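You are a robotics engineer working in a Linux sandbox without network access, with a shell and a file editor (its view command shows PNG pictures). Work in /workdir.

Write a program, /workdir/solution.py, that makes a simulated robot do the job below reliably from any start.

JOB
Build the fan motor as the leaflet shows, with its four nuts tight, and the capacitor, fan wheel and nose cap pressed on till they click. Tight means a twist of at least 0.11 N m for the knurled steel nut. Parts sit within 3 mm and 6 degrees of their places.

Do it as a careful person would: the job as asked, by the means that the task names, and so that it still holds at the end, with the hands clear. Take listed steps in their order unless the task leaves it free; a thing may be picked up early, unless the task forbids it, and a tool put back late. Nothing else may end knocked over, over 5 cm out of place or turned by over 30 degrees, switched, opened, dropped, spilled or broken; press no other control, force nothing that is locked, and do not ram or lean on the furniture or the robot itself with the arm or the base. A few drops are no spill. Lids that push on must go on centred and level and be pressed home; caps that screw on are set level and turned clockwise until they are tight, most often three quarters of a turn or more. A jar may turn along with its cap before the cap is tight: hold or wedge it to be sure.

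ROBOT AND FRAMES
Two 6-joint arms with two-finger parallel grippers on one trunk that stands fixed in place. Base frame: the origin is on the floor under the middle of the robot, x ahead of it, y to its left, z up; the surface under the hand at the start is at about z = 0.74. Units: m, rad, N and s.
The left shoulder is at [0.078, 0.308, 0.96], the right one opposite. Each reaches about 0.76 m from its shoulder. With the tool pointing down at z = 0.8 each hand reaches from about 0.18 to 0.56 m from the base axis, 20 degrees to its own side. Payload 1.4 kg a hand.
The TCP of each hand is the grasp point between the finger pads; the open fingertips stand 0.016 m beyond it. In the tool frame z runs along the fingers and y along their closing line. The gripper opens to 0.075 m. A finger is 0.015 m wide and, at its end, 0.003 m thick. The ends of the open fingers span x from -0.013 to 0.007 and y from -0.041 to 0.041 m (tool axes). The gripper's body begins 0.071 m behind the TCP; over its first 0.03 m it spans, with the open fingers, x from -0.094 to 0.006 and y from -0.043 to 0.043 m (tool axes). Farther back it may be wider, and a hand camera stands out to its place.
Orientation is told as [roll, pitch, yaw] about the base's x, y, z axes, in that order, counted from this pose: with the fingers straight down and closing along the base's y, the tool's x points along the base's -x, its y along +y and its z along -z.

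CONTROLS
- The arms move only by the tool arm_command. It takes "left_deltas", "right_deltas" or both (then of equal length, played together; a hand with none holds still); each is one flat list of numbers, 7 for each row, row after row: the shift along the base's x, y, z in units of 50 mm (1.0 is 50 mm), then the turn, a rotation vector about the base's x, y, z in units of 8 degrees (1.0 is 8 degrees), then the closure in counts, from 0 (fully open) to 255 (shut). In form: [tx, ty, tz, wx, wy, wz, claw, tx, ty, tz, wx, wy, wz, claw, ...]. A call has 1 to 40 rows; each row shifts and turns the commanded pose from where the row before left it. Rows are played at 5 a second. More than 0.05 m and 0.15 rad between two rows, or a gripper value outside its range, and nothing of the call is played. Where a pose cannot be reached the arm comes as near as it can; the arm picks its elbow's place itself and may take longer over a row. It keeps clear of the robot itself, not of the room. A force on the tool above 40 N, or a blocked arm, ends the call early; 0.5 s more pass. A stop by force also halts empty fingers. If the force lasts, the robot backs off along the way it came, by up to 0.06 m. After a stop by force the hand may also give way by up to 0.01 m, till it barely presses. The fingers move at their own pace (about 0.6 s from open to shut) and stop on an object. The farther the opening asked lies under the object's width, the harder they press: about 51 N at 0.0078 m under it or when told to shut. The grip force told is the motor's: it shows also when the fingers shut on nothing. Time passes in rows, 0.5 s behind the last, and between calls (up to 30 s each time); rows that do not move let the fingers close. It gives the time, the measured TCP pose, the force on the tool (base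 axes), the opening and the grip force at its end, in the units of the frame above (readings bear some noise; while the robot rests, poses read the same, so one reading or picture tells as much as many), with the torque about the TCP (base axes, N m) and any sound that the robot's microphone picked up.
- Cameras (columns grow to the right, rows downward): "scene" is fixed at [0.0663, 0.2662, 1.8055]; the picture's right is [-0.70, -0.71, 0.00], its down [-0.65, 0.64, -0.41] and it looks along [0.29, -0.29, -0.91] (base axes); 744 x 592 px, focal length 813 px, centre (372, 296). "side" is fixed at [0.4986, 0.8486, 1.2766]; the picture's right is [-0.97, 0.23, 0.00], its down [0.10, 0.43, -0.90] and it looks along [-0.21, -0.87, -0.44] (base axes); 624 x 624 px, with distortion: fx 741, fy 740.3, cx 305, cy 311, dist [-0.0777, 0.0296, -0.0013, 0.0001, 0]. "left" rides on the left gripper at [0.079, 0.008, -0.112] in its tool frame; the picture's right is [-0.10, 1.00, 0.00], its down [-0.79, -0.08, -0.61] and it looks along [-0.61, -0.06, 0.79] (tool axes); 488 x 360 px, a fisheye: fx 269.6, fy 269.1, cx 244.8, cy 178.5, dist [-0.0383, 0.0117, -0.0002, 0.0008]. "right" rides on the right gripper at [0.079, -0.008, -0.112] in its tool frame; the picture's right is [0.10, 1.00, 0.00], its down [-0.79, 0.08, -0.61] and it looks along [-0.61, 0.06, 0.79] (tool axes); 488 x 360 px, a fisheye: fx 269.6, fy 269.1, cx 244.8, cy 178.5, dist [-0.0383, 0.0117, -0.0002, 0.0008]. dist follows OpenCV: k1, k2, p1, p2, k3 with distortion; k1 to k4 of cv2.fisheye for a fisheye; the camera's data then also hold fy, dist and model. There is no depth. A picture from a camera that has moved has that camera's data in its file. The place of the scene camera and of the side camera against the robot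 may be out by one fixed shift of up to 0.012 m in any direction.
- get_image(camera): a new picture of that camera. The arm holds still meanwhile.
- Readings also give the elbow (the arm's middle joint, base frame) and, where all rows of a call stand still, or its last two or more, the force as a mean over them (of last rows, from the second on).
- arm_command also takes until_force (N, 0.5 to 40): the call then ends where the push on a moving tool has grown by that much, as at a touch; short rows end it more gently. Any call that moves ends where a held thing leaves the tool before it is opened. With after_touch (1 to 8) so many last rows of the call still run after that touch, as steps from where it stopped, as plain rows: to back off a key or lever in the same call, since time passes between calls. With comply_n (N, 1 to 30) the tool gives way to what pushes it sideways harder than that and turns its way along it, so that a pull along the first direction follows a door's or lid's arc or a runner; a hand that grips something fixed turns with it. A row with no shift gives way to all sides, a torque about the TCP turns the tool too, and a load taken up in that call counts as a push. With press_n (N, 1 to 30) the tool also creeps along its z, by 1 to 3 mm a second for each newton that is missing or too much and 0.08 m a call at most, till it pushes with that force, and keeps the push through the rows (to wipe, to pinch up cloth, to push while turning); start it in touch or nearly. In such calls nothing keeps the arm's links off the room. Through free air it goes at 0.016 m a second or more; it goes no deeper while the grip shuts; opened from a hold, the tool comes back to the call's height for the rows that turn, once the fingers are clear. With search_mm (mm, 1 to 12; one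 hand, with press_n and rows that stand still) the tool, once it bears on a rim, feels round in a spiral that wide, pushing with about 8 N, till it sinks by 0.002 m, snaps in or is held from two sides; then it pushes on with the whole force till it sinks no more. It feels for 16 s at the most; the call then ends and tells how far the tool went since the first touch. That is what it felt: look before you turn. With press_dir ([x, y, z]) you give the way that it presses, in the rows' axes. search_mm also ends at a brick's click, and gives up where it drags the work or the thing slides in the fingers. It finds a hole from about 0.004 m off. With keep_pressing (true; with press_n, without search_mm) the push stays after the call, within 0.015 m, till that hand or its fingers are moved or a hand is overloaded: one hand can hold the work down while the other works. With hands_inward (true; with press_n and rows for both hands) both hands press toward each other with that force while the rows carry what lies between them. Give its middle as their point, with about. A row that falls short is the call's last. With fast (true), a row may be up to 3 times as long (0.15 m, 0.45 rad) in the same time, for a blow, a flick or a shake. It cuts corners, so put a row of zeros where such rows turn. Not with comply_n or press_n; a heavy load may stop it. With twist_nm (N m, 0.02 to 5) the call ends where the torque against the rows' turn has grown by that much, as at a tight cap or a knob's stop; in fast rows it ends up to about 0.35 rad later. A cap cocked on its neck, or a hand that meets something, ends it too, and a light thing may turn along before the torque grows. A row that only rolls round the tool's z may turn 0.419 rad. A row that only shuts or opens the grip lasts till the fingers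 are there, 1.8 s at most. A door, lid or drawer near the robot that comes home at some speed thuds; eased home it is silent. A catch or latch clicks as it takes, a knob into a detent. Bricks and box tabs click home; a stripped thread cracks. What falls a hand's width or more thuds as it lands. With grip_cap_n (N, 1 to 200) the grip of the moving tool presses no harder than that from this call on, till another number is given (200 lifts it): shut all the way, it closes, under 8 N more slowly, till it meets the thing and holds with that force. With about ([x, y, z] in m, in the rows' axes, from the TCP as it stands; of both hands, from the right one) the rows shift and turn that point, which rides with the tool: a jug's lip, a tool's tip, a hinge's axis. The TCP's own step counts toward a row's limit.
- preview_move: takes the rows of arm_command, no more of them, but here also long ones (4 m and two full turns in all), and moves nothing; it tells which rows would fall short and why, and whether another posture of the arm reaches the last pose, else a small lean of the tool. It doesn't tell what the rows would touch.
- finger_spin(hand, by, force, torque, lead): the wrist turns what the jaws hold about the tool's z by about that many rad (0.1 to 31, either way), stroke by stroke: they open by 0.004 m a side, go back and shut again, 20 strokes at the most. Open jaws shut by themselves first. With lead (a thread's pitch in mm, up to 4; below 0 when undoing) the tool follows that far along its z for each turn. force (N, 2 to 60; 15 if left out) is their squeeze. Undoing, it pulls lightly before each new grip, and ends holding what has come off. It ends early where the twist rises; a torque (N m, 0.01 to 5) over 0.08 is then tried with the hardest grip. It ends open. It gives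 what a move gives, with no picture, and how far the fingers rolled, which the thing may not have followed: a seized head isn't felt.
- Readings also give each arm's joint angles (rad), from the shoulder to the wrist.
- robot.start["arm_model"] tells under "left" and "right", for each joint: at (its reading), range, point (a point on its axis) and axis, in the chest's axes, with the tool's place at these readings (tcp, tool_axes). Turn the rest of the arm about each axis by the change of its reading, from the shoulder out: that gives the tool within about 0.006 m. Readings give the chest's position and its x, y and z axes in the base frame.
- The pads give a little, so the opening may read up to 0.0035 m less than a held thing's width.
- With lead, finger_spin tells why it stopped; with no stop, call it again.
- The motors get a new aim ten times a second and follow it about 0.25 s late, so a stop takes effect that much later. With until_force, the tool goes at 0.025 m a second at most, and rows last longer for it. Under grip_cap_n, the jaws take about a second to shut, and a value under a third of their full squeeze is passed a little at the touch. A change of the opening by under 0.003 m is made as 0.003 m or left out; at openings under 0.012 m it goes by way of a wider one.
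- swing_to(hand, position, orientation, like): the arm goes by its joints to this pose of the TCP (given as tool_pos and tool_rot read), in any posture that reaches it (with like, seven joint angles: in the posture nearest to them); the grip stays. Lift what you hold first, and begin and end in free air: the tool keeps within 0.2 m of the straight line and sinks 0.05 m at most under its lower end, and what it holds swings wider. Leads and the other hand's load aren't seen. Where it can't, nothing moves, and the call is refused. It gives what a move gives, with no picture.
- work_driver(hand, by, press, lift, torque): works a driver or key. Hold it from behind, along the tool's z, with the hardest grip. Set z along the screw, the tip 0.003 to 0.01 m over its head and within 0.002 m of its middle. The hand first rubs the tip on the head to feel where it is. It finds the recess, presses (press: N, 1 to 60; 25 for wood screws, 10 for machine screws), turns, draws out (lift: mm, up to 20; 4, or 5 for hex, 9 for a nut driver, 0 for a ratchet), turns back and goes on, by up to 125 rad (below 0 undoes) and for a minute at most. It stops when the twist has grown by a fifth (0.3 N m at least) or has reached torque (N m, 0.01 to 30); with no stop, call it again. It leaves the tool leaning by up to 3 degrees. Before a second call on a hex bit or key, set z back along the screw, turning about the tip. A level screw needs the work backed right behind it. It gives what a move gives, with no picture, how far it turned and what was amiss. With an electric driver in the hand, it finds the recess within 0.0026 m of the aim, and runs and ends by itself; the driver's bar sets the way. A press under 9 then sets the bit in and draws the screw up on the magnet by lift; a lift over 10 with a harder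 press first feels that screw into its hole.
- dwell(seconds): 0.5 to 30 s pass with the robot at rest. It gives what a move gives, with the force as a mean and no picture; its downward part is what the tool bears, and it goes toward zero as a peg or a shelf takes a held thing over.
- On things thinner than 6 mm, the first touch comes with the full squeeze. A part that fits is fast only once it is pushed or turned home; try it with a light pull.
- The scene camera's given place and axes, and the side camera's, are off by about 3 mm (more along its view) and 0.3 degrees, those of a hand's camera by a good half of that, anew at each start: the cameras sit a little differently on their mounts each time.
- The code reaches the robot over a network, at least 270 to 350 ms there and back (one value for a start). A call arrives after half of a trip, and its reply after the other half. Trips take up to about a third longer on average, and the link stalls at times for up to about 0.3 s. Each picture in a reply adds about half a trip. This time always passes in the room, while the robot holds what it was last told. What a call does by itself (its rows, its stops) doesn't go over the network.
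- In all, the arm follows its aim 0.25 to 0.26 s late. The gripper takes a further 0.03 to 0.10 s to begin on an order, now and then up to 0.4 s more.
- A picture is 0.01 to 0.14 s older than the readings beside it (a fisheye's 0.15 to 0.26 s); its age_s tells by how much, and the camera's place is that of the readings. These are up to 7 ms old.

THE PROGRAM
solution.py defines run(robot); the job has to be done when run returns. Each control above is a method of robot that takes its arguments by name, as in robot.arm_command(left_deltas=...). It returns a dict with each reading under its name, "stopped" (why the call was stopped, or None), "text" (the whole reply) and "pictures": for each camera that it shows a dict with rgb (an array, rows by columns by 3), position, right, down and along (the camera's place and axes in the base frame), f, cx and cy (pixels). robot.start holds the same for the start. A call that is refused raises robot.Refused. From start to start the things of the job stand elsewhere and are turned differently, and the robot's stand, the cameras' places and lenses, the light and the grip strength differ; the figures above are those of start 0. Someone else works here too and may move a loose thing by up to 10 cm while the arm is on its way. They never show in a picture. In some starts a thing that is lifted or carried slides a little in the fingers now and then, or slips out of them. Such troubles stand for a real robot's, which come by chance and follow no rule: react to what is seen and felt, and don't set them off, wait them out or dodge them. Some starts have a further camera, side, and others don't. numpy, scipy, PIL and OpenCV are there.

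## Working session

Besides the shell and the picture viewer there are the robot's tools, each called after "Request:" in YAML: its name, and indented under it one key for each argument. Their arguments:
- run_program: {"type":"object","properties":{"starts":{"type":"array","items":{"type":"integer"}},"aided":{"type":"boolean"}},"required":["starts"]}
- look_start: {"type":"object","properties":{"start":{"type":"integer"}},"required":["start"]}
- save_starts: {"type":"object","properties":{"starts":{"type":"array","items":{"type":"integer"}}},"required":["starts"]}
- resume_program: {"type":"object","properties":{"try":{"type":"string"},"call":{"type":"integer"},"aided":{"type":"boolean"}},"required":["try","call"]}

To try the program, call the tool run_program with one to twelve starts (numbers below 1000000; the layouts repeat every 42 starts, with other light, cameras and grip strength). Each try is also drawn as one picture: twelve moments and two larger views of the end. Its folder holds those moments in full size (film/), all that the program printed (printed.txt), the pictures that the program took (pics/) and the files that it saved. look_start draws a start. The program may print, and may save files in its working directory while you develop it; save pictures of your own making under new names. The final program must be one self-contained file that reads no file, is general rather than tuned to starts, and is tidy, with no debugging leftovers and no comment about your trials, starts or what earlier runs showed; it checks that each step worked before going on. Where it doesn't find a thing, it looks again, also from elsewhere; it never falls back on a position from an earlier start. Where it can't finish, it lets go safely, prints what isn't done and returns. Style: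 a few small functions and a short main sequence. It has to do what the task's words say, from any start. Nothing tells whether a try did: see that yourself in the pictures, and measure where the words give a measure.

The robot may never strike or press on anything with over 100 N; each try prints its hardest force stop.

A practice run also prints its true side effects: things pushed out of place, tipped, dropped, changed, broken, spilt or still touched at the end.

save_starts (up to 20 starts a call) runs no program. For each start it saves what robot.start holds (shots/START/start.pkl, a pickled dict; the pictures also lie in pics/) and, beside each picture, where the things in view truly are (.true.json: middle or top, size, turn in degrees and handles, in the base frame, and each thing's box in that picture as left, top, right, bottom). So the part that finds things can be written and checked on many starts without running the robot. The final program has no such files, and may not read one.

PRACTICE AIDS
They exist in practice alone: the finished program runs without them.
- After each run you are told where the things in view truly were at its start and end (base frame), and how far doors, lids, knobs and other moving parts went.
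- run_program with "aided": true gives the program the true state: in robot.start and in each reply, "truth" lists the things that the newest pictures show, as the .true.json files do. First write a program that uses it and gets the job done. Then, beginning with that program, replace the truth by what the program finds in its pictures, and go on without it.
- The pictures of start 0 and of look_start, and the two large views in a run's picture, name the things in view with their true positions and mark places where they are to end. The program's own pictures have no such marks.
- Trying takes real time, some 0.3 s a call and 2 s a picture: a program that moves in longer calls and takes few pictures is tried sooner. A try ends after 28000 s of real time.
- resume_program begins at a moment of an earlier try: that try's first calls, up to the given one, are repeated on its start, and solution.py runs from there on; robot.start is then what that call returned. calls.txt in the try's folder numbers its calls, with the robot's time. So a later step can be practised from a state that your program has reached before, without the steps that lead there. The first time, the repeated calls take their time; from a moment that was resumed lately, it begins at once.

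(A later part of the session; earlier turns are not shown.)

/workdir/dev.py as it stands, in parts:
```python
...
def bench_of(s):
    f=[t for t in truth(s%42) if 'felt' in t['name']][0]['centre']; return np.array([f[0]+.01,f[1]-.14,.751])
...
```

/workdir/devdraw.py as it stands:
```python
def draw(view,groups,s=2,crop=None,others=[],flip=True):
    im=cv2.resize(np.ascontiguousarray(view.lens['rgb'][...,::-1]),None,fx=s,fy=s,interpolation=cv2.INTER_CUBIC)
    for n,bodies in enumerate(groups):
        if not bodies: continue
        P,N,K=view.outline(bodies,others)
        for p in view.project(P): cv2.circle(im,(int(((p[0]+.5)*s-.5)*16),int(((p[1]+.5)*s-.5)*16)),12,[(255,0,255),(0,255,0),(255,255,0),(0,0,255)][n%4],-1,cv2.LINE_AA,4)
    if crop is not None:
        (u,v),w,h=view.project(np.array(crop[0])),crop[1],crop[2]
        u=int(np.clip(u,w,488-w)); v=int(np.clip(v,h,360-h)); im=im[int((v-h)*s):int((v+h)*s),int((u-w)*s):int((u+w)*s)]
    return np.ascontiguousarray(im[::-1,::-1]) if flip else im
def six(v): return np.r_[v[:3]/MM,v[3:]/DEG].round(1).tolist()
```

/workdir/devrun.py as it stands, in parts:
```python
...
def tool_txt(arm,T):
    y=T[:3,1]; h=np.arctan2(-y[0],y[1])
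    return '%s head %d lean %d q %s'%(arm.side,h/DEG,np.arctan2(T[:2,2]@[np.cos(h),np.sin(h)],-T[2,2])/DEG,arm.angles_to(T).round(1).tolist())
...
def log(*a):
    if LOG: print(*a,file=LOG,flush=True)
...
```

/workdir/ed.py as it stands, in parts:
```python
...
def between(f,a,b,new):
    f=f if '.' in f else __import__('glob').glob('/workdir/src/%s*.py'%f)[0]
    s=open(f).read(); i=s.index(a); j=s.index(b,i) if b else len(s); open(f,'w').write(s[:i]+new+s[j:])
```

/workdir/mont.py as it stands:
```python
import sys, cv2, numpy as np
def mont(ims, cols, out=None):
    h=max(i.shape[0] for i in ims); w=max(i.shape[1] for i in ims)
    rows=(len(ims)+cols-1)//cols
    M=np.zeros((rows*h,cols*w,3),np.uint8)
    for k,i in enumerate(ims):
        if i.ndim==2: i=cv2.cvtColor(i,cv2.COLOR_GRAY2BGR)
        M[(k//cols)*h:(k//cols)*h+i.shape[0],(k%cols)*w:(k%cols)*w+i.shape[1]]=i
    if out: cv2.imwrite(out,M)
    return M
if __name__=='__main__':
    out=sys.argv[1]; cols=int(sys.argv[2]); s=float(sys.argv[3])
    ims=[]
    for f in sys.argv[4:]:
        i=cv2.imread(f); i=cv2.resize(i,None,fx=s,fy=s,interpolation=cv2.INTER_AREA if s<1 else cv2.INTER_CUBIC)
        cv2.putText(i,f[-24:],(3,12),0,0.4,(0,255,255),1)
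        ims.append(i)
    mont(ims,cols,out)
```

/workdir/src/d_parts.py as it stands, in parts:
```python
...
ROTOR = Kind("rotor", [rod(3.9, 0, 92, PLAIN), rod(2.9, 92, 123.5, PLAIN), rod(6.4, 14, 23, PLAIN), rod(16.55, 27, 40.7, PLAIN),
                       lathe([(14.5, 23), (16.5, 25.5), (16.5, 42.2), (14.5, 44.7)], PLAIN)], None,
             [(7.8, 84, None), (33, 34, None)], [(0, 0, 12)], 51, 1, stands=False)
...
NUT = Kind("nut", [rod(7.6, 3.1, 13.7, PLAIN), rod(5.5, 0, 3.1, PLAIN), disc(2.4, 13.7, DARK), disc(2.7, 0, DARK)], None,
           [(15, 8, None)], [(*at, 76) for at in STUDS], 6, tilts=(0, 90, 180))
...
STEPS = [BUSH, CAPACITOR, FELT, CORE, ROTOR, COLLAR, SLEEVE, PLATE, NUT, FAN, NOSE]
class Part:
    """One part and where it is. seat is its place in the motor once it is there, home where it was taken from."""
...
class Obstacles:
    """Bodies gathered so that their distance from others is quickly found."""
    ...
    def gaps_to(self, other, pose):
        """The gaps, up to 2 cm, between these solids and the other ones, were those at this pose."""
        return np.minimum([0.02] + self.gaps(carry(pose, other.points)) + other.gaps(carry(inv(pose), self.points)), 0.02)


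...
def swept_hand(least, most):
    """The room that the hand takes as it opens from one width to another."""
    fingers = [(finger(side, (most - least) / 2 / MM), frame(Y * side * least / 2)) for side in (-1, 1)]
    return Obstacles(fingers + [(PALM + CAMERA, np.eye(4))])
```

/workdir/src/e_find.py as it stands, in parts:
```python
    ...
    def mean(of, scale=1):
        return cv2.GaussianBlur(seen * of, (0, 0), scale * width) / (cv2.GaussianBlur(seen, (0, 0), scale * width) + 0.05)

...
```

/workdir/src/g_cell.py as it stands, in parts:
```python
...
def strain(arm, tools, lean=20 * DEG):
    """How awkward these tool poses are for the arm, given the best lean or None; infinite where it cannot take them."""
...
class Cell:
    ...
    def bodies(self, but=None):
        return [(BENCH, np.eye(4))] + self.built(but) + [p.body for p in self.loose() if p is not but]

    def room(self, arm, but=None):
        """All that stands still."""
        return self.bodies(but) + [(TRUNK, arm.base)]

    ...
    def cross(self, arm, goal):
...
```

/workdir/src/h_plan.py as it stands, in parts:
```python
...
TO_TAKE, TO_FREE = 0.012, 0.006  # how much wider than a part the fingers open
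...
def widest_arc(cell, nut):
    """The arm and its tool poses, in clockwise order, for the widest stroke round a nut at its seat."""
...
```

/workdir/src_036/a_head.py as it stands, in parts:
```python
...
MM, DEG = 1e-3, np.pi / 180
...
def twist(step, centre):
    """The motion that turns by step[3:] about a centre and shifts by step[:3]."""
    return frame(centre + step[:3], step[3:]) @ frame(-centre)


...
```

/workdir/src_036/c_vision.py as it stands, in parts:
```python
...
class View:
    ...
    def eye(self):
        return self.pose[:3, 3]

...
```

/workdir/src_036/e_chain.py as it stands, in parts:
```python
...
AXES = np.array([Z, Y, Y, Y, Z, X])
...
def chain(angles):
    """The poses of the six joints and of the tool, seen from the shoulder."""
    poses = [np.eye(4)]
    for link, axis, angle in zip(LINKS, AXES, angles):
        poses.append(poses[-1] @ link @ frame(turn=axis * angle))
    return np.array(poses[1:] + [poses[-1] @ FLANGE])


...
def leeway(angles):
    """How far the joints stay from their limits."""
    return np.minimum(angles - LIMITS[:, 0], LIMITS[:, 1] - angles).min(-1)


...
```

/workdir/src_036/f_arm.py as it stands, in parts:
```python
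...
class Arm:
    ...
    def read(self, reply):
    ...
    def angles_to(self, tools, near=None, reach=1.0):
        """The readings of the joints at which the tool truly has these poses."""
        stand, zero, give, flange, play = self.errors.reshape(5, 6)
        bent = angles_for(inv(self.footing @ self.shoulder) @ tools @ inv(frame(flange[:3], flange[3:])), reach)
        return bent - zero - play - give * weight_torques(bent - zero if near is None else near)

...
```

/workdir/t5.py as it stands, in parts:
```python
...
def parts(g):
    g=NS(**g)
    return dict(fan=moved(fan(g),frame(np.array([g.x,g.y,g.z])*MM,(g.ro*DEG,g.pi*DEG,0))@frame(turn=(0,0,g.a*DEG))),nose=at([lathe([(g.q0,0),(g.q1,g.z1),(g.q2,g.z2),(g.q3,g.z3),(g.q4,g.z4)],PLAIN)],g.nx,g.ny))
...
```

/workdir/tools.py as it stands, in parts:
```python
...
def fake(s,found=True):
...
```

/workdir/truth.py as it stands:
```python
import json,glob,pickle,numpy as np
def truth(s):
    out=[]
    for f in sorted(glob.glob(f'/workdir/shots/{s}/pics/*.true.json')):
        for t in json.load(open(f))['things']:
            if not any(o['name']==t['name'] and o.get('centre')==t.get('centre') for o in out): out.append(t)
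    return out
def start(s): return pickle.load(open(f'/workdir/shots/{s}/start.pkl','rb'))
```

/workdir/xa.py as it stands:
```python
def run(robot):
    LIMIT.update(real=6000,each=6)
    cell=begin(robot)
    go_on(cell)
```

```bash
cd /workdir && for f in runs/03[567]_start*/log.txt; do awk -v f=$f '/=====/{n=$2} /^MOVE/{mv=$0; sub(/.*-> /,"",mv)} /  press /{if($NF=="True"){print n, substr(f,6,12), $0, substr(mv,1,60)}}' $f; done | sort | cut -c1-190
```

```text
01capacitor 035_start156   press 6 [1.1, -0.7, -2.4, -0.2, -0.0, -0.2] [-6.2 -3.9 11.5] True right head 0 lean 19 q [0.5, 0.5, 0.4, 0.4, -0.2, 0.5] 
01capacitor 035_start292   press 8 [1.1, 0.6, -3.1, 0.1, -0.3, -0.1] [-1.2 -1.  12.6] True right head 0 lean 16 q [0.3, 0.5, 0.3, 0.4, -0.1, 0.3] 
01capacitor 035_start337   press 4 [0.7, -0.3, -1.4, 0.0, -0.4, -0.0] [-1.2 -0.3  9.9] True right head 0 lean 16 q [0.4, 0.4, 0.5, 0.4, -0.1, 0.3] 
01capacitor 035_start403   press 10 [-0.1, -0.5, -2.4, 0.1, -0.1, 0.0] [-1.3  0.  14.8] True right head 0 lean 19 q [0.4, 0.8, -0.2, 0.6, -0.1, 0.4] 
01capacitor 035_start451   press 10 [0.9, -0.3, -3.0, 0.0, -0.4, -0.1] [-0.7 -1.3 13.1] True right head 0 lean 16 q [0.3, 0.8, -0.2, 0.6, -0.1, 0.2] 
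01capacitor 035_start630   press 6 [0.3, -0.8, -1.9, -0.0, -0.0, -0.2] [-6.1 -3.7 12.9] True right head 0 lean 16 q [0.6, 0.7, 0.0, 0.6, -0.2, 0.5] 
01capacitor 036_start228   press 4 [-1.0, -0.1, -0.6, 0.1, -0.0, 0.1] [-1.2 -0.2 10.8] True right head 0 lean 16 q [0.5, 0.4, 0.4, 0.4, -0.1, 0.5] 
01capacitor 036_start246   press 10 [-0.2, 0.3, -2.6, 0.3, -0.4, -0.0] [ 0.5  1.3 15.9] True right head 0 lean 18 q [0.3, 0.8, -0.2, 0.6, -0.1, 0.3] 
01capacitor 036_start268   press 4 [-0.8, -0.0, -0.1, 0.2, 0.2, -0.1] [-3.  -1.  14.2] True right head 0 lean 17 q [0.5, 0.5, 0.3, 0.5, -0.1, 0.4] 
01capacitor 037_start59/   press 12 [0.6, 0.9, -4.0, 0.3, -0.3, -0.2] [-0.9 -1.1 13.4] True right head 0 lean 16 q [0.3, 1.1, -0.6, 1.0, -0.1, 0.3] 
01capacitor 037_start62/   press 10 [-0.4, 0.8, -1.8, 0.0, -0.1, 0.2] [-0.9  1.5 12.7] True left head 0 lean 21 q [-0.8, 1.1, -0.8, 1.0, 0.3, -0.8] 
01capacitor 037_start63/   press 10 [-0.7, 0.6, -2.7, 0.2, 0.0, 0.0] [-2.5 -0.5 13.2] True right head 0 lean 21 q [0.4, 0.9, -0.3, 0.6, -0.1, 0.3] 
01capacitor 037_start64/   press 10 [-0.9, 0.2, -1.7, -0.1, -0.2, -0.2] [-1.9 -0.8 20. ] True right head 0 lean 17 q [0.3, 0.7, 0.0, 0.6, -0.1, 0.2] 
01capacitor 037_start65/   press 6 [0.6, -0.1, -2.2, 0.1, -0.0, -0.0] [ 0.9 -0.4 13.5] True right head 0 lean 18 q [0.2, 0.7, 0.1, 0.5, -0.0, 0.2] 
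01capacitor 037_start66/   press 4 [-1.2, -0.7, -0.3, -0.0, 0.2, 0.1] [-2.3 -0.3 11.4] True right head 0 lean 16 q [0.3, 0.7, -0.0, 0.6, -0.1, 0.3] 
01capacitor 037_start69/   press 14 [0.2, 1.5, -3.6, 0.6, -0.8, 0.4] [-3.   1.  10.5] True left head 0 lean 34 q [-0.7, 1.2, -0.9, 0.7, 0.3, -0.7] 
01capacitor 037_start71/   press 14 [1.5, 0.8, -4.0, 0.5, -0.8, 0.3] [-8.5  4.7 11.9] True left head 0 lean 36 q [-0.8, 1.1, -0.7, 0.6, 0.4, -0.7] 
01capacitor 037_start75/   press 6 [0.7, 0.4, -2.8, 0.2, -0.1, -0.1] [-0.9 -1.1 11.9] True right head 0 lean 17 q [0.5, 0.5, 0.4, 0.4, -0.1, 0.5] 
01capacitor 037_start79/   press 6 [0.2, 0.7, -1.8, -0.1, -0.1, 0.1] [-0.9 -0.8 10.6] True right head 0 lean 16 q [0.3, 0.5, 0.3, 0.5, -0.1, 0.3] 
01capacitor 037_start81/   press 8 [0.3, 1.1, -2.1, 0.4, -0.0, -0.1] [-2.  -0.9 13.3] True right head 0 lean 21 q [0.4, 0.6, 0.2, 0.5, -0.2, 0.4] 
15wheel 035_start156   press 12 [1.4, -0.7, -2.5, -0.0, -0.6, -0.1] [-4.  -1.  20.2] True right head 15 lean 20 q [0.7, 0.4, 0.1, 0.7, -0.1, 0.3] 
15wheel 035_start175   press 10 [0.5, -1.3, -1.9, -0.1, -0.2, 0.2] [-2.1 -0.8 21.8] True right head 0 lean 20 q [0.5, 0.3, 0.3, 0.7, -0.1, 0.5] 
15wheel 035_start226   press 8 [0.2, -0.3, -1.3, 0.0, -0.2, 0.4] [-0.8 -0.1 16.1] True right head 0 lean 20 q [0.6, 0.5, 0.0, 0.9, -0.2, 0.6] 
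15wheel 035_start292   press 14 [0.4, -0.7, -3.0, -0.0, -0.6, -0.1] [-4.5 -1.5 25. ] True right head 14 lean 21 q [0.5, 0.4, 0.1, 0.6, -0.1, 0.2] 
15wheel 035_start337   press 10 [0.3, -0.2, -2.3, -0.2, -0.3, -0.1] [-3.1 -2.  18.8] True right head 0 lean 17 q [0.5, 0.4, 0.2, 0.8, -0.1, 0.5] 
15wheel 035_start403   press 24 [3.2, -0.4, -4.6, 0.0, -1.6, -0.0] [-2.7  0.  22.3] True right head 0 lean 25 q [0.5, 0.8, -0.5, 0.8, -0.2, 0.5] 
15wheel 035_start451   press 14 [-0.1, 0.3, -2.4, 0.0, -0.5, 0.0] [ 2.   0.5 15. ] True right head 15 lean 23 q [0.4, 0.7, -0.4, 0.7, -0.0, 0.1] 
15wheel 035_start630   press 14 [-1.2, 1.7, -2.5, 0.5, -0.5, 0.3] [-2.4 -2.1 18.2] True right head 59 lean 21 q [0.7, 0.6, -0.2, 0.7, 0.1, -0.4] 
15wheel 037_start62/   press 18 [1.2, 0.6, -3.2, 0.3, -0.9, -0.1] [-1.4 -1.6 21.7] True right head 15 lean 20 q [0.7, 0.7, -0.3, 0.8, -0.1, 0.4] 
15wheel 037_start63/   press 26 [2.3, -0.9, -5.2, -0.2, -1.7, 0.1] [-5.5 -0.9 25. ] True right head 0 lean 25 q [0.5, 0.9, -0.6, 0.9, -0.2, 0.4] 
15wheel 037_start64/   press 18 [1.4, 0.0, -3.5, 0.3, -0.7, -0.0] [-7.9 -3.1 22.8] True right head 14 lean 21 q [0.4, 0.6, -0.2, 0.7, -0.1, 0.1] 
15wheel 037_start66/   press 12 [-0.3, 1.3, -2.4, 0.5, -0.5, -0.0] [-0.9 -0.4 16.7] True right head 59 lean 22 q [0.4, 0.7, -0.2, 0.9, 0.2, -0.6] 
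15wheel 037_start71/   press 32 [4.7, 0.0, -5.9, -0.0, -2.2, -0.1] [-9.  -3.2 26.1] True right head 14 lean 31 q [0.6, 0.9, -0.6, 0.8, -0.2, 0.3] 
15wheel 037_start79/   press 12 [0.7, 0.0, -1.7, 0.3, -0.4, -0.0] [-1.4 -0.4 22.1] True right head 14 lean 16 q [0.5, 0.5, -0.0, 0.8, -0.1, 0.2] 
16cap 035_start156   press 4 [-0.1, 0.1, -0.5, 0.1, -0.4, 0.0] [-2.3 -1.8  8.4] True right head 45 lean 20 q [0.6, 0.4, 0.1, 0.8, 0.0, -0.2] 
16cap 035_start226   press 2 [-0.4, -0.3, 0.6, 0.2, -0.1, 0.2] [2.8 0.7 9.4] True right head 14 lean 19 q [0.6, 0.5, -0.0, 0.9, -0.1, 0.3] 
16cap 035_start292   press 4 [-0.3, -0.2, -0.6, -0.1, 0.0, -0.0] [ 1.8  1.3 11.8] True right head 0 lean 20 q [0.5, 0.4, 0.0, 0.8, -0.2, 0.5] 
16cap 035_start337   press 2 [0.4, -0.4, 0.8, -0.0, -0.3, -0.2] [-3.5 -2.5  7.1] True right head 0 lean 20 q [0.5, 0.3, 0.2, 0.8, -0.2, 0.5] 
16cap 035_start630   press 8 [-0.2, -0.0, -0.9, 0.3, -0.2, 0.2] [ 0.7  0.7 11.7] True right head 59 lean 19 q [0.7, 0.6, -0.3, 0.8, 0.1, -0.4] 
16cap 037_start62/   press 6 [0.4, -0.0, -0.3, -0.1, -0.0, -0.0] [ 2.9  1.3 11.4] True right head 44 lean 19 q [0.7, 0.6, -0.3, 0.9, 0.0, -0.1] 
16cap 037_start64/   press 8 [0.7, -0.1, -1.1, 0.2, -0.3, -0.1] [-6.3 -2.3  7.4] True right head 0 lean 20 q [0.4, 0.6, -0.3, 0.9, -0.2, 0.4] 
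16cap 037_start66/   press 2 [-0.2, 0.1, 0.8, 0.2, -0.3, -0.1] [4.  2.3 8.2] True right head 0 lean 20 q [0.4, 0.7, -0.3, 0.9, -0.2, 0.4] 
16cap 037_start79/   press 4 [-0.4, -0.2, 0.9, 0.0, -0.2, 0.2] [ 3.3  1.3 11.1] True right head 29 lean 14 q [0.5, 0.5, -0.1, 0.9, 0.0, -0.1] 
```

```bash
cd /workdir && for r in 020 024 026 027 028 029 030 031 032 033 034 035 036 037; do n=$(ls -d runs/${r}_* 2>/dev/null | wc -l); echo "run $r n=$n"; for d in $(ls -d runs/${r}_* 2>/dev/null | head -2); do grep CHECKPOINT $d/log.txt 2>/dev/null | tail -1; done; done; grep -h CHECKPOINT runs/037_start64/log.txt
```

```text
run 020 n=1
run 024 n=1
run 026 n=1
run 027 n=4
CHECKPOINT fail call 769 t 1606.4 real 2820 cpu 246
CHECKPOINT fail call 614 t 1167.8 real 2041 cpu 233
run 028 n=1
CHECKPOINT caphover call 47 t 132.6 real 218 cpu 70
run 029 n=1
CHECKPOINT caphover call 70 t 173.3 real 205 cpu 7
run 030 n=1
run 031 n=12
CHECKPOINT fail call 81 t 192.1 real 683 cpu 104
CHECKPOINT fail call 505 t 1352.7 real 2401 cpu 671
run 032 n=8
CHECKPOINT fail call 700 t 1593.6 real 2701 cpu 299
CHECKPOINT fail call 181 t 417.6 real 607 cpu 115
run 033 n=4
CHECKPOINT 04rotor call 166 t 401.5 real 729 cpu 247
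CHECKPOINT fail call 203 t 566.4 real 1140 cpu 389
run 034 n=1
run 035 n=10
CHECKPOINT 16cap call 884 t 2693.5 real 4783 cpu 1478
CHECKPOINT fail call 1088 t 3338.9 real 5921 cpu 977
run 036 n=10
CHECKPOINT fail call 541 t 1171.9 real 2906 cpu 187
CHECKPOINT fail call 105 t 316.8 real 822 cpu 136
run 037 n=12
CHECKPOINT fail call 124 t 325.1 real 708 cpu 122
CHECKPOINT fail call 838 t 2063.0 real 6001 cpu 291
CHECKPOINT survey28 call 28 t 73.2 real 305 cpu 60
CHECKPOINT 00bush call 52 t 141.4 real 421 cpu 83
CHECKPOINT 01capacitor call 113 t 266.6 real 628 cpu 95
CHECKPOINT 02ring call 140 t 322.4 real 737 cpu 112
CHECKPOINT 03core call 174 t 377.5 real 810 cpu 119
CHECKPOINT 04rotor call 205 t 427.3 real 881 cpu 127
CHECKPOINT 05collar call 243 t 492.6 real 987 cpu 139
CHECKPOINT 06sleeve call 274 t 550.2 real 1087 cpu 150
CHECKPOINT 07sleeve call 302 t 624.1 real 1219 cpu 178
CHECKPOINT 08sleeve call 329 t 668.3 real 1289 cpu 185
CHECKPOINT 09sleeve call 356 t 713.5 real 1372 cpu 191
CHECKPOINT 10plate call 393 t 780.0 real 1465 cpu 199
CHECKPOINT 11nut call 515 t 1088.5 real 2134 cpu 231
CHECKPOINT 12nut call 626 t 1395.2 real 3075 cpu 263
CHECKPOINT 13nut call 728 t 1681.2 real 4024 cpu 298
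CHECKPOINT 14nut call 823 t 1963.5 real 4887 cpu 331
CHECKPOINT 15wheel call 862 t 2020.4 real 5034 cpu 338
CHECKPOINT 16cap call 914 t 2136.6 real 5268 cpu 374
```

```bash
cd /workdir && cp -r src src_037 && cat > e1.py <<'EOF'
from ed import *
between('h_plan','    world, fingers = Obstacles(cell.room(cell.arms[0], but=nut))','    arcs = [','''    world, shaft = Obstacles(cell.room(cell.arms[0], but=nut)), Obstacles([(ROTOR.solids, cell.motor @ ROTOR.seats[0])])
    fingers = swept_hand(width - MM, width + TO_FREE + MM)
    stretches = [np.maximum(-0.6 - arm.angles_to(tools, arm.angles)[..., 2], 0) for arm in cell.arms]
    strains = np.array([strain(arm, tools) + (stretch / 0.15) ** 2 for arm, stretch in zip(cell.arms, stretches)])
    for k in np.argwhere(np.isfinite(strains).any(0)):
        gap, beside = (bodies.gaps_to(fingers, tools[tuple(k)]).min() / MM for bodies in (world, shaft))
        strains[(..., *k)] += np.inf if gap < 1.5 else 4 * np.exp(-gap / 2) + 50 * np.exp(-beside / 1.45)
''')
EOF
cat ed.py; python3 e1.py; python3 build.py devdraw.py devrun.py xa.py; sed -n '/^def widest_arc/,$p' src/h_plan.py; cat > t89.py <<'EOF'
exec(open('dev.py').read())
seen=set(); w=NUT.grips[0][0]; opened=swept_hand(w-MM,w+TO_FREE+MM)
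rot=Obstacles([(ROTOR.solids,ROTOR.seats[0])])
for s in sorted(range(42),key=lambda s:tuple(bench_of(s)[:2].round(3))):
    b=tuple(bench_of(s)[:2].round(3).tolist())
    if b in seen: continue
    seen.add(b); cell=fake(s,False); cell.parts=[]; cell.motor=np.eye(4)
    for k in STEPS[:8]:
        for seat in k.seats: p=Part(k,seat); p.seat=seat; cell.parts.append(p)
    out=[]
    for seat in NUT.seats:
        p=Part(NUT,seat); p.seat=seat; cell.parts.append(p); arm,arc=widest_arc(cell,p)
        fine=[twist(np.r_[0,0,0,0,0,-a*DEG],seat[:3,3])@arc[0] for a in np.arange(0,15*len(arc)-14,5)]
        g=min(rot.gaps_to(opened,T).min() for T in fine); q=arm.angles_to(arc)
        a,bb=tool_txt(arm,arc[0]).split(),tool_txt(arm,arc[-1]).split()
        out.append('%s %4s..%4s l%2s g%.1f q3 %4.1f r%.2f'%(a[0][0],a[2],bb[2],a[4],g*1000,q[:,2].min(),leeway(q).min()))
    print(b,' | '.join(out),flush=True)
EOF
time python3 t89.py
```

```text
def sub(f,a,b,n=1):
    f=f if '.' in f else __import__('glob').glob('/workdir/src/%s*.py'%f)[0]
    s=open(f).read(); assert s.count(a)>=1,(f,a); assert n==0 or s.count(a)==n,(f,a,s.count(a)); open(f,'w').write(s.replace(a,b))
def between(f,a,b,new):
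    f=f if '.' in f else __import__('glob').glob('/workdir/src/%s*.py'%f)[0]
    s=open(f).read(); i=s.index(a); j=s.index(b,i) if b else len(s); open(f,'w').write(s[:i]+new+s[j:])
def widest_arc(cell, nut):
    """The arm and its tool poses, in clockwise order, for the widest stroke round a nut at its seat."""
    width = NUT.grips[0][0]
    tools = grasps(NUT, cell.motor @ nut.seat)[0].reshape(ROUND, -1, 4, 4)[::-1, 7:]
    world, shaft = Obstacles(cell.room(cell.arms[0], but=nut)), Obstacles([(ROTOR.solids, cell.motor @ ROTOR.seats[0])])
    fingers = swept_hand(width - MM, width + TO_FREE + MM)
    stretches = [np.maximum(-0.6 - arm.angles_to(tools, arm.angles)[..., 2], 0) for arm in cell.arms]
    strains = np.array([strain(arm, tools) + (stretch / 0.15) ** 2 for arm, stretch in zip(cell.arms, stretches)])
    for k in np.argwhere(np.isfinite(strains).any(0)):
        gap, beside = (bodies.gaps_to(fingers, tools[tuple(k)]).min() / MM for bodies in (world, shaft))
        strains[(..., *k)] += np.inf if gap < 1.5 else 4 * np.exp(-gap / 2) + 50 * np.exp(-beside / 1.45)
    arcs = [(strains[a, steps % ROUND, lean].max() + 40 / count, a, lean, steps % ROUND)
            for a, first, lean in np.argwhere(np.isfinite(strains)) for count in range(2, 11)
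            for steps in [np.arange(first, first + count + 1)]]
    cost, a, lean, steps = min(arcs, key=lambda arc: arc[0], default=(np.inf,) * 4)
    if cost == np.inf:
        raise Trouble("no hand has room to turn a nut")
    return cell.arms[a], tools[steps, lean]

Traceback (most recent call last):
  File "/workdir/t89.py", line 14, in <module>
    g=min(rot.gaps_to(opened,T).min() for T in fine); q=arm.angles_to(arc)
                                                        ~~~~~~~~~~~~~^^^^^
  File "/workdir/src/f_arm.py", line 59, in angles_to
    return bent - zero - play - give * weight_torques(bent - zero if near is None else near)
                                       ~~~~~~~~~~~~~~^^^^^^^^^^^^^^^^^^^^^^^^^^^^^^^^^^^^^^^
  File "/workdir/src/e_chain.py", line 41, in weight_torques
    poses = chain(angles)
  File "/workdir/src/e_chain.py", line 15, in chain
    poses.append(poses[-1] @ link @ frame(turn=axis * angle))
                                               ~~~~~^~~~~~~
ValueError: operands could not be broadcast together with shapes (3,) (6,) 

real	0m2.300s
user	0m2.273s
sys	0m0.146s
```

```bash
cd /workdir && sed -i 's/q=arm.angles_to(arc)/q=arm.angles_to(arc,arm.angles)/' t89.py && time python3 t89.py
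```

```text
(0.389, -0.11) r  119..  29 l29 g5.0 q3  0.1 r0.23 | l   14..-135 l35 g7.1 q3 -0.5 r0.40 | r  105..   0 l 0 g10.0 q3 -0.3 r0.47 | r  105.. -30 l29 g5.0 q3  0.4 r0.57
(0.389, -0.06) r  119..  29 l35 g7.1 q3 -0.0 r0.31 | l   29..-120 l35 g7.1 q3 -0.1 r0.53 | r  105..   0 l 0 g10.0 q3 -0.6 r0.36 | r  119.. -30 l40 g8.5 q3  0.2 r0.31
(0.389, -0.01) r  135..  29 l29 g5.0 q3 -0.3 r0.19 | l   29..-120 l35 g7.1 q3  0.1 r0.57 | r  105..   0 l 5 g5.9 q3 -0.7 r0.38 | r  119.. -30 l40 g8.5 q3  0.1 r0.46
(0.439, -0.16) r    0.. -90 l 5 g5.9 q3 -0.1 r0.27 | l    0..-105 l35 g8.4 q3 -0.6 r0.54 | r  105..   0 l 0 g10.0 q3 -0.5 r0.40 | r  105.. -30 l35 g7.1 q3  0.2 r0.31
(0.439, -0.11) r  119..  29 l29 g5.0 q3 -0.2 r0.18 | l   14..-120 l35 g7.1 q3 -0.6 r0.49 | r  105..   0 l 0 g10.0 q3 -0.7 r0.30 | r  105.. -30 l35 g7.1 q3  0.2 r0.47
(0.439, -0.06) r  119..  29 l35 g7.1 q3 -0.4 r0.26 | l   29..-120 l35 g7.1 q3 -0.4 r0.53 | r  105..   0 l 5 g5.9 q3 -0.8 r0.34 | r  105.. -30 l29 g5.0 q3  0.1 r0.65
(0.439, -0.01) r  119..  29 l35 g7.1 q3 -0.5 r0.35 | l   29..-120 l35 g7.1 q3 -0.2 r0.49 | l  -30..-120 l35 g7.1 q3 -0.5 r0.37 | r  119.. -30 l40 g8.5 q3 -0.2 r0.38
(0.489, -0.16) r    0.. -90 l 5 g5.9 q3 -0.5 r0.29 | r   45.. -59 l34 g5.7 q3 -0.2 r0.44 | r  105..   0 l 5 g5.9 q3 -0.7 r0.36 | r  105.. -30 l29 g5.0 q3 -0.1 r0.34
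(0.489, -0.11) r    0.. -90 l 5 g5.9 q3 -0.7 r0.19 | l   14..-105 l35 g7.1 q3 -0.7 r0.41 | r   90..  14 l10 g8.7 q3 -0.7 r0.35 | r  105.. -30 l35 g7.1 q3 -0.1 r0.43
(0.489, -0.06) r  105..  29 l35 g7.1 q3 -0.5 r0.42 | l   29..-105 l35 g7.1 q3 -0.6 r0.53 | l  -15..-105 l49 g6.0 q3 -0.7 r0.46 | r  105.. -30 l35 g7.1 q3 -0.2 r0.56
(0.539, -0.11) r   90..  14 l45 g5.2 q3 -0.5 r0.54 | r   45.. -45 l34 g5.7 q3 -0.5 r0.54 | l  -15.. -90 l55 g6.9 q3 -0.8 r0.39 | r  105.. -30 l35 g7.1 q3 -0.5 r0.35
(0.539, -0.06) r   90..  14 l45 g5.2 q3 -0.6 r0.57 | l   14.. -90 l35 g7.1 q3 -0.7 r0.49 | l  -15.. -90 l49 g6.0 q3 -0.7 r0.45 | r  105.. -30 l35 g7.1 q3 -0.6 r0.38
(0.539, -0.01) r   90..  14 l45 g5.2 q3 -0.7 r0.48 | l   29.. -90 l35 g7.1 q3 -0.5 r0.61 | l  -15.. -90 l49 g6.0 q3 -0.6 r0.58 | r   90.. -30 l35 g7.1 q3 -0.5 r0.68
real	0m54.122s
user	0m54.238s
sys	0m0.076s
```

```bash
cd /workdir && cat > t90.py <<'EOF'
exec(open('dev.py').read())
def jac(q):
    P=chain(q); A=np.array([p[:3,:3]@a for p,a in zip(P,AXES)])
    return np.vstack([np.cross(A,P[6,:3,3]-P[:6,:3,3]).T,A.T])
rows=[]
for f in sorted(glob.glob('runs/03[57]_start*/log.txt')):
    t=open(f).read()
    for m in re.finditer(r'MOVE seat \S+ (fan wheel|capacitor|nose cap).*?-> (\w+) head (\S+) lean (\S+) q (\[.*?\])(.*?)(?=MOVE|\Z)',t,re.S):
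        P=re.findall(r'  press (\d+) \[(.*?)\] \[(.*?)\] (\w+)',m[6].split('hover')[1] if 'hover' in m[6] else '')
        P=[(int(d),np.array(eval(g)),np.array(x.split(),float)) for d,g,x,c in P if c=='False']
        if len(P)<3: continue
        q=np.array(eval(m[5])); J=jac(q)
        for d,g,F in P[2:]:
            e=np.r_[(np.array([0,0,-d])-g[:3])*MM,-g[3:]*DEG]
            rows.append((m[1],f,int(m[4]),J,np.linalg.solve(J,e),F))
print(len(rows))
for K in ([300,300,300,15,10,10],[300,300,300,10,10,10],[300,300,300,20,15,10],[200,200,200,15,10,10],[300,300,200,25,15,10]):
    E=np.array([np.r_[-np.linalg.solve(J.T,np.array(K)*dq)[:3],F] for n,f,l,J,dq,F in rows])
    print(K,'rms',np.sqrt(((E[:,:3]-E[:,3:])**2).mean(0)).round(1),'mean',E.mean(0).round(1))
K=np.array([300,300,300,15,10,10])
for n,f,l,J,dq,F in rows:
    if F[2]>18: print(f[5:17],l,(-np.linalg.solve(J.T,K*dq)).round(1),F,(dq/DEG).round(1))
EOF
python3 t90.py
```

```text
129
[300, 300, 300, 15, 10, 10] rms [42.9 28.7 12.3] mean [24.6  8.  20.7 -1.6 -0.2 15.4]
[300, 300, 300, 10, 10, 10] rms [42.7 28.5 12.3] mean [24.4  8.  20.4 -1.6 -0.2 15.4]
[300, 300, 300, 20, 15, 10] rms [43.  28.9 12.4] mean [24.9  8.1 21.  -1.6 -0.2 15.4]
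[200, 200, 200, 15, 10, 10] rms [29.3 19.7  7.7] mean [16.7  5.4 14.1 -1.6 -0.2 15.4]
[300, 300, 200, 25, 15, 10] rms [25.9 17.4  6.8] mean [10.5  3.7 15.6 -1.6 -0.2 15.4]
035_start175 20 [ 9.1  3.3 16.9 -1.3  2.8 -0.1] [-2.8 -1.3 19.1] [ 0.1  0.7  0.9 -1.3  0.1  0.1]
035_start292 21 [11.3  6.8 18.8 -2.2  4.2 -0.3] [-2.9 -0.4 18.4] [-0.   0.7  1.  -1.3  0.2 -0. ]
035_start292 21 [ 7.   4.8 19.2 -1.7  3.2 -0.3] [-3.7 -0.3 21.8] [-0.   0.9  0.9 -1.3  0.3  0. ]
035_start403 25 [33.3 20.5 28.9 -5.3 10.3 -1.3] [-0.5  1.1 19. ] [-0.1  1.1  1.4 -1.2  0.6  0.2]
035_start403 25 [35.9 21.  31.1 -5.5 11.  -1.3] [-2.6 -0.5 21.7] [ 0.   1.2  1.6 -1.3  0.6  0.3]
035_start630 21 [-0.8  1.3 14.4 -1.1  0.9  0. ] [ 0.1  0.  19.6] [-0.2  1.   0.6 -0.9 -0.2  0.1]
037_start62/ 20 [18.4 16.8 24.  -4.9  5.7 -0.3] [-0.7 -0.1 19.8] [-0.   1.1  1.3 -1.5  0.3 -0.1]
037_start63/ 25 [ 8.3  5.8 20.3 -1.7  3.3 -0.5] [-2.7  0.4 19.7] [-0.1  1.4  0.9 -1.1  0.7  0.3]
037_start63/ 25 [-4.4 -1.1 18.4 -0.1  0.1 -0. ] [-3.1  0.  21.5] [-0.1  1.7  0.8 -1.1  0.8  0.3]
037_start63/ 25 [16.7 11.6 26.3 -3.1  5.8 -0.9] [-6.3 -2.4 22.6] [-0.1  1.6  1.2 -1.5  0.9  0.3]
037_start64/ 17 [11.9  4.8 17.1 -1.2  3.8 -0.2] [-5.2 -1.  23.7] [-0.1  1.   0.9 -1.7 -0.   0.3]
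037_start64/ 21 [29.4 13.4 25.4 -3.5  9.1 -0.7] [-6.9 -2.9 18.6] [-0.   0.8  1.4 -1.5 -0.1  0. ]
037_start64/ 21 [26.2 11.3 26.5 -3.1  8.4 -0.6] [-3.4 -0.1 22.5] [ 0.   1.   1.4 -1.5  0.   0. ]
037_start69/ 34 [107.2 -98.3  34.3  22.3  28.5   6.4] [-7.6  3.9 18.4] [ 0.1  0.9  2.  -1.8 -1.6 -0.8]
037_start69/ 34 [ 41.7 -39.6  24.8   9.7  12.2   2.8] [-4.  -0.9 22.2] [ 0.1  1.4  1.3 -1.4 -1.7 -1. ]
037_start69/ 30 [22.8 17.5 21.2 -4.6  7.2 -1.1] [-3.2 -1.1 19.8] [-0.   1.1  1.2 -1.3  0.5 -0. ]
037_start69/ 30 [32.  23.7 25.1 -6.1  9.7 -1.4] [-4.  -1.8 20.4] [-0.   1.2  1.4 -1.6  0.5  0. ]
037_start69/ 30 [13.4 11.4 22.3 -3.3  5.1 -0.8] [-5.6 -2.5 23.2] [-0.1  1.5  1.1 -1.3  0.7  0. ]
037_start69/ 30 [24.3 18.8 26.4 -5.1  8.  -1.2] [-8.7 -4.7 22.8] [-0.1  1.5  1.4 -1.6  0.7  0.1]
037_start69/ 30 [11.6 10.  25.  -3.1  4.9 -0.8] [-12.3  -6.4  24.8] [-0.1  1.7  1.2 -1.5  0.8  0. ]
037_start69/ 30 [-14.9  -8.9  20.    1.3  -1.9   0.2] [-8.2 -4.1 26.7] [-0.1  2.1  0.8 -1.   0.9  0.1]
037_start69/ 30 [ 5.9  5.6 24.8 -2.1  3.5 -0.5] [-12.6  -4.8  24.8] [-0.1  1.9  1.2 -1.6  0.9  0.2]
037_start71/ 36 [ 14.6 -20.5  19.1   5.3   5.9   2.3] [-10.7   6.2  18.5] [ 0.2  1.3  1.  -2.  -1.3 -0.4]
037_start71/ 36 [ 16.1 -24.1  20.5   6.1   6.4   2.6] [-13.    5.7  20.3] [ 0.3  1.4  1.1 -2.1 -1.7 -0.5]
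037_start71/ 36 [  4.5 -11.4  20.5   3.5   3.7   1.5] [-7.  -0.5 22. ] [ 0.3  1.6  1.  -2.1 -1.7 -0.6]
037_start71/ 36 [-0.7 -5.6 21.4  2.4  2.6  1.1] [-6.9  0.2 25.3] [ 0.3  1.8  0.9 -2.3 -1.7 -0.6]
037_start71/ 31 [39.9 28.8 30.2 -7.3 11.9 -1.8] [-1.7  0.3 18.2] [ 0.   1.2  1.5 -1.2  0.5  0.4]
037_start71/ 31 [52.5 38.  35.6 -9.5 15.4 -2.4] [-5.5 -3.  19.5] [ 0.   1.2  1.8 -1.6  0.5  0.4]
037_start71/ 31 [54.5 39.9 37.6 -9.9 16.  -2.6] [-5.2 -2.3 23. ] [ 0.   1.3  1.9 -1.6  0.7  0.4]
037_start71/ 31 [44.  33.2 36.2 -8.4 13.4 -2.2] [-5.1 -1.9 23.6] [-0.1  1.5  1.8 -1.6  1.   0.3]
037_start71/ 31 [ 78.9  58.9  48.3 -14.4  22.7  -3.7] [-12.3  -5.7  24.3] [-0.1  1.3  2.5 -2.1  1.   0.4]
037_start71/ 31 [ 94.   70.6  53.7 -17.1  26.7  -4.4] [-12.3  -5.9  24.9] [-0.1  1.2  2.8 -2.4  1.1  0.4]
037_start71/ 29 [111.7  59.   55.5 -16.4  28.9   2. ] [-0.5 -1.1 18.3] [-0.   0.7  2.5  0.9 -0.5  0.2]
037_start71/ 29 [143.9  75.7  69.7 -21.1  37.3   2.6] [-3.9 -4.  19.1] [ 0.   0.7  3.1  0.4 -0.6  0.2]
037_start79/ 16 [10.7  6.7 15.6 -1.7  3.3 -0.2] [ 1.7  0.1 18.3] [-0.   0.7  0.8 -1.1 -0.1  0. ]
037_start79/ 16 [14.4  7.3 18.7 -2.   4.3 -0.3] [-6.9 -3.2 19.3] [ 0.1  0.7  1.  -1.3 -0.1  0. ]
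```

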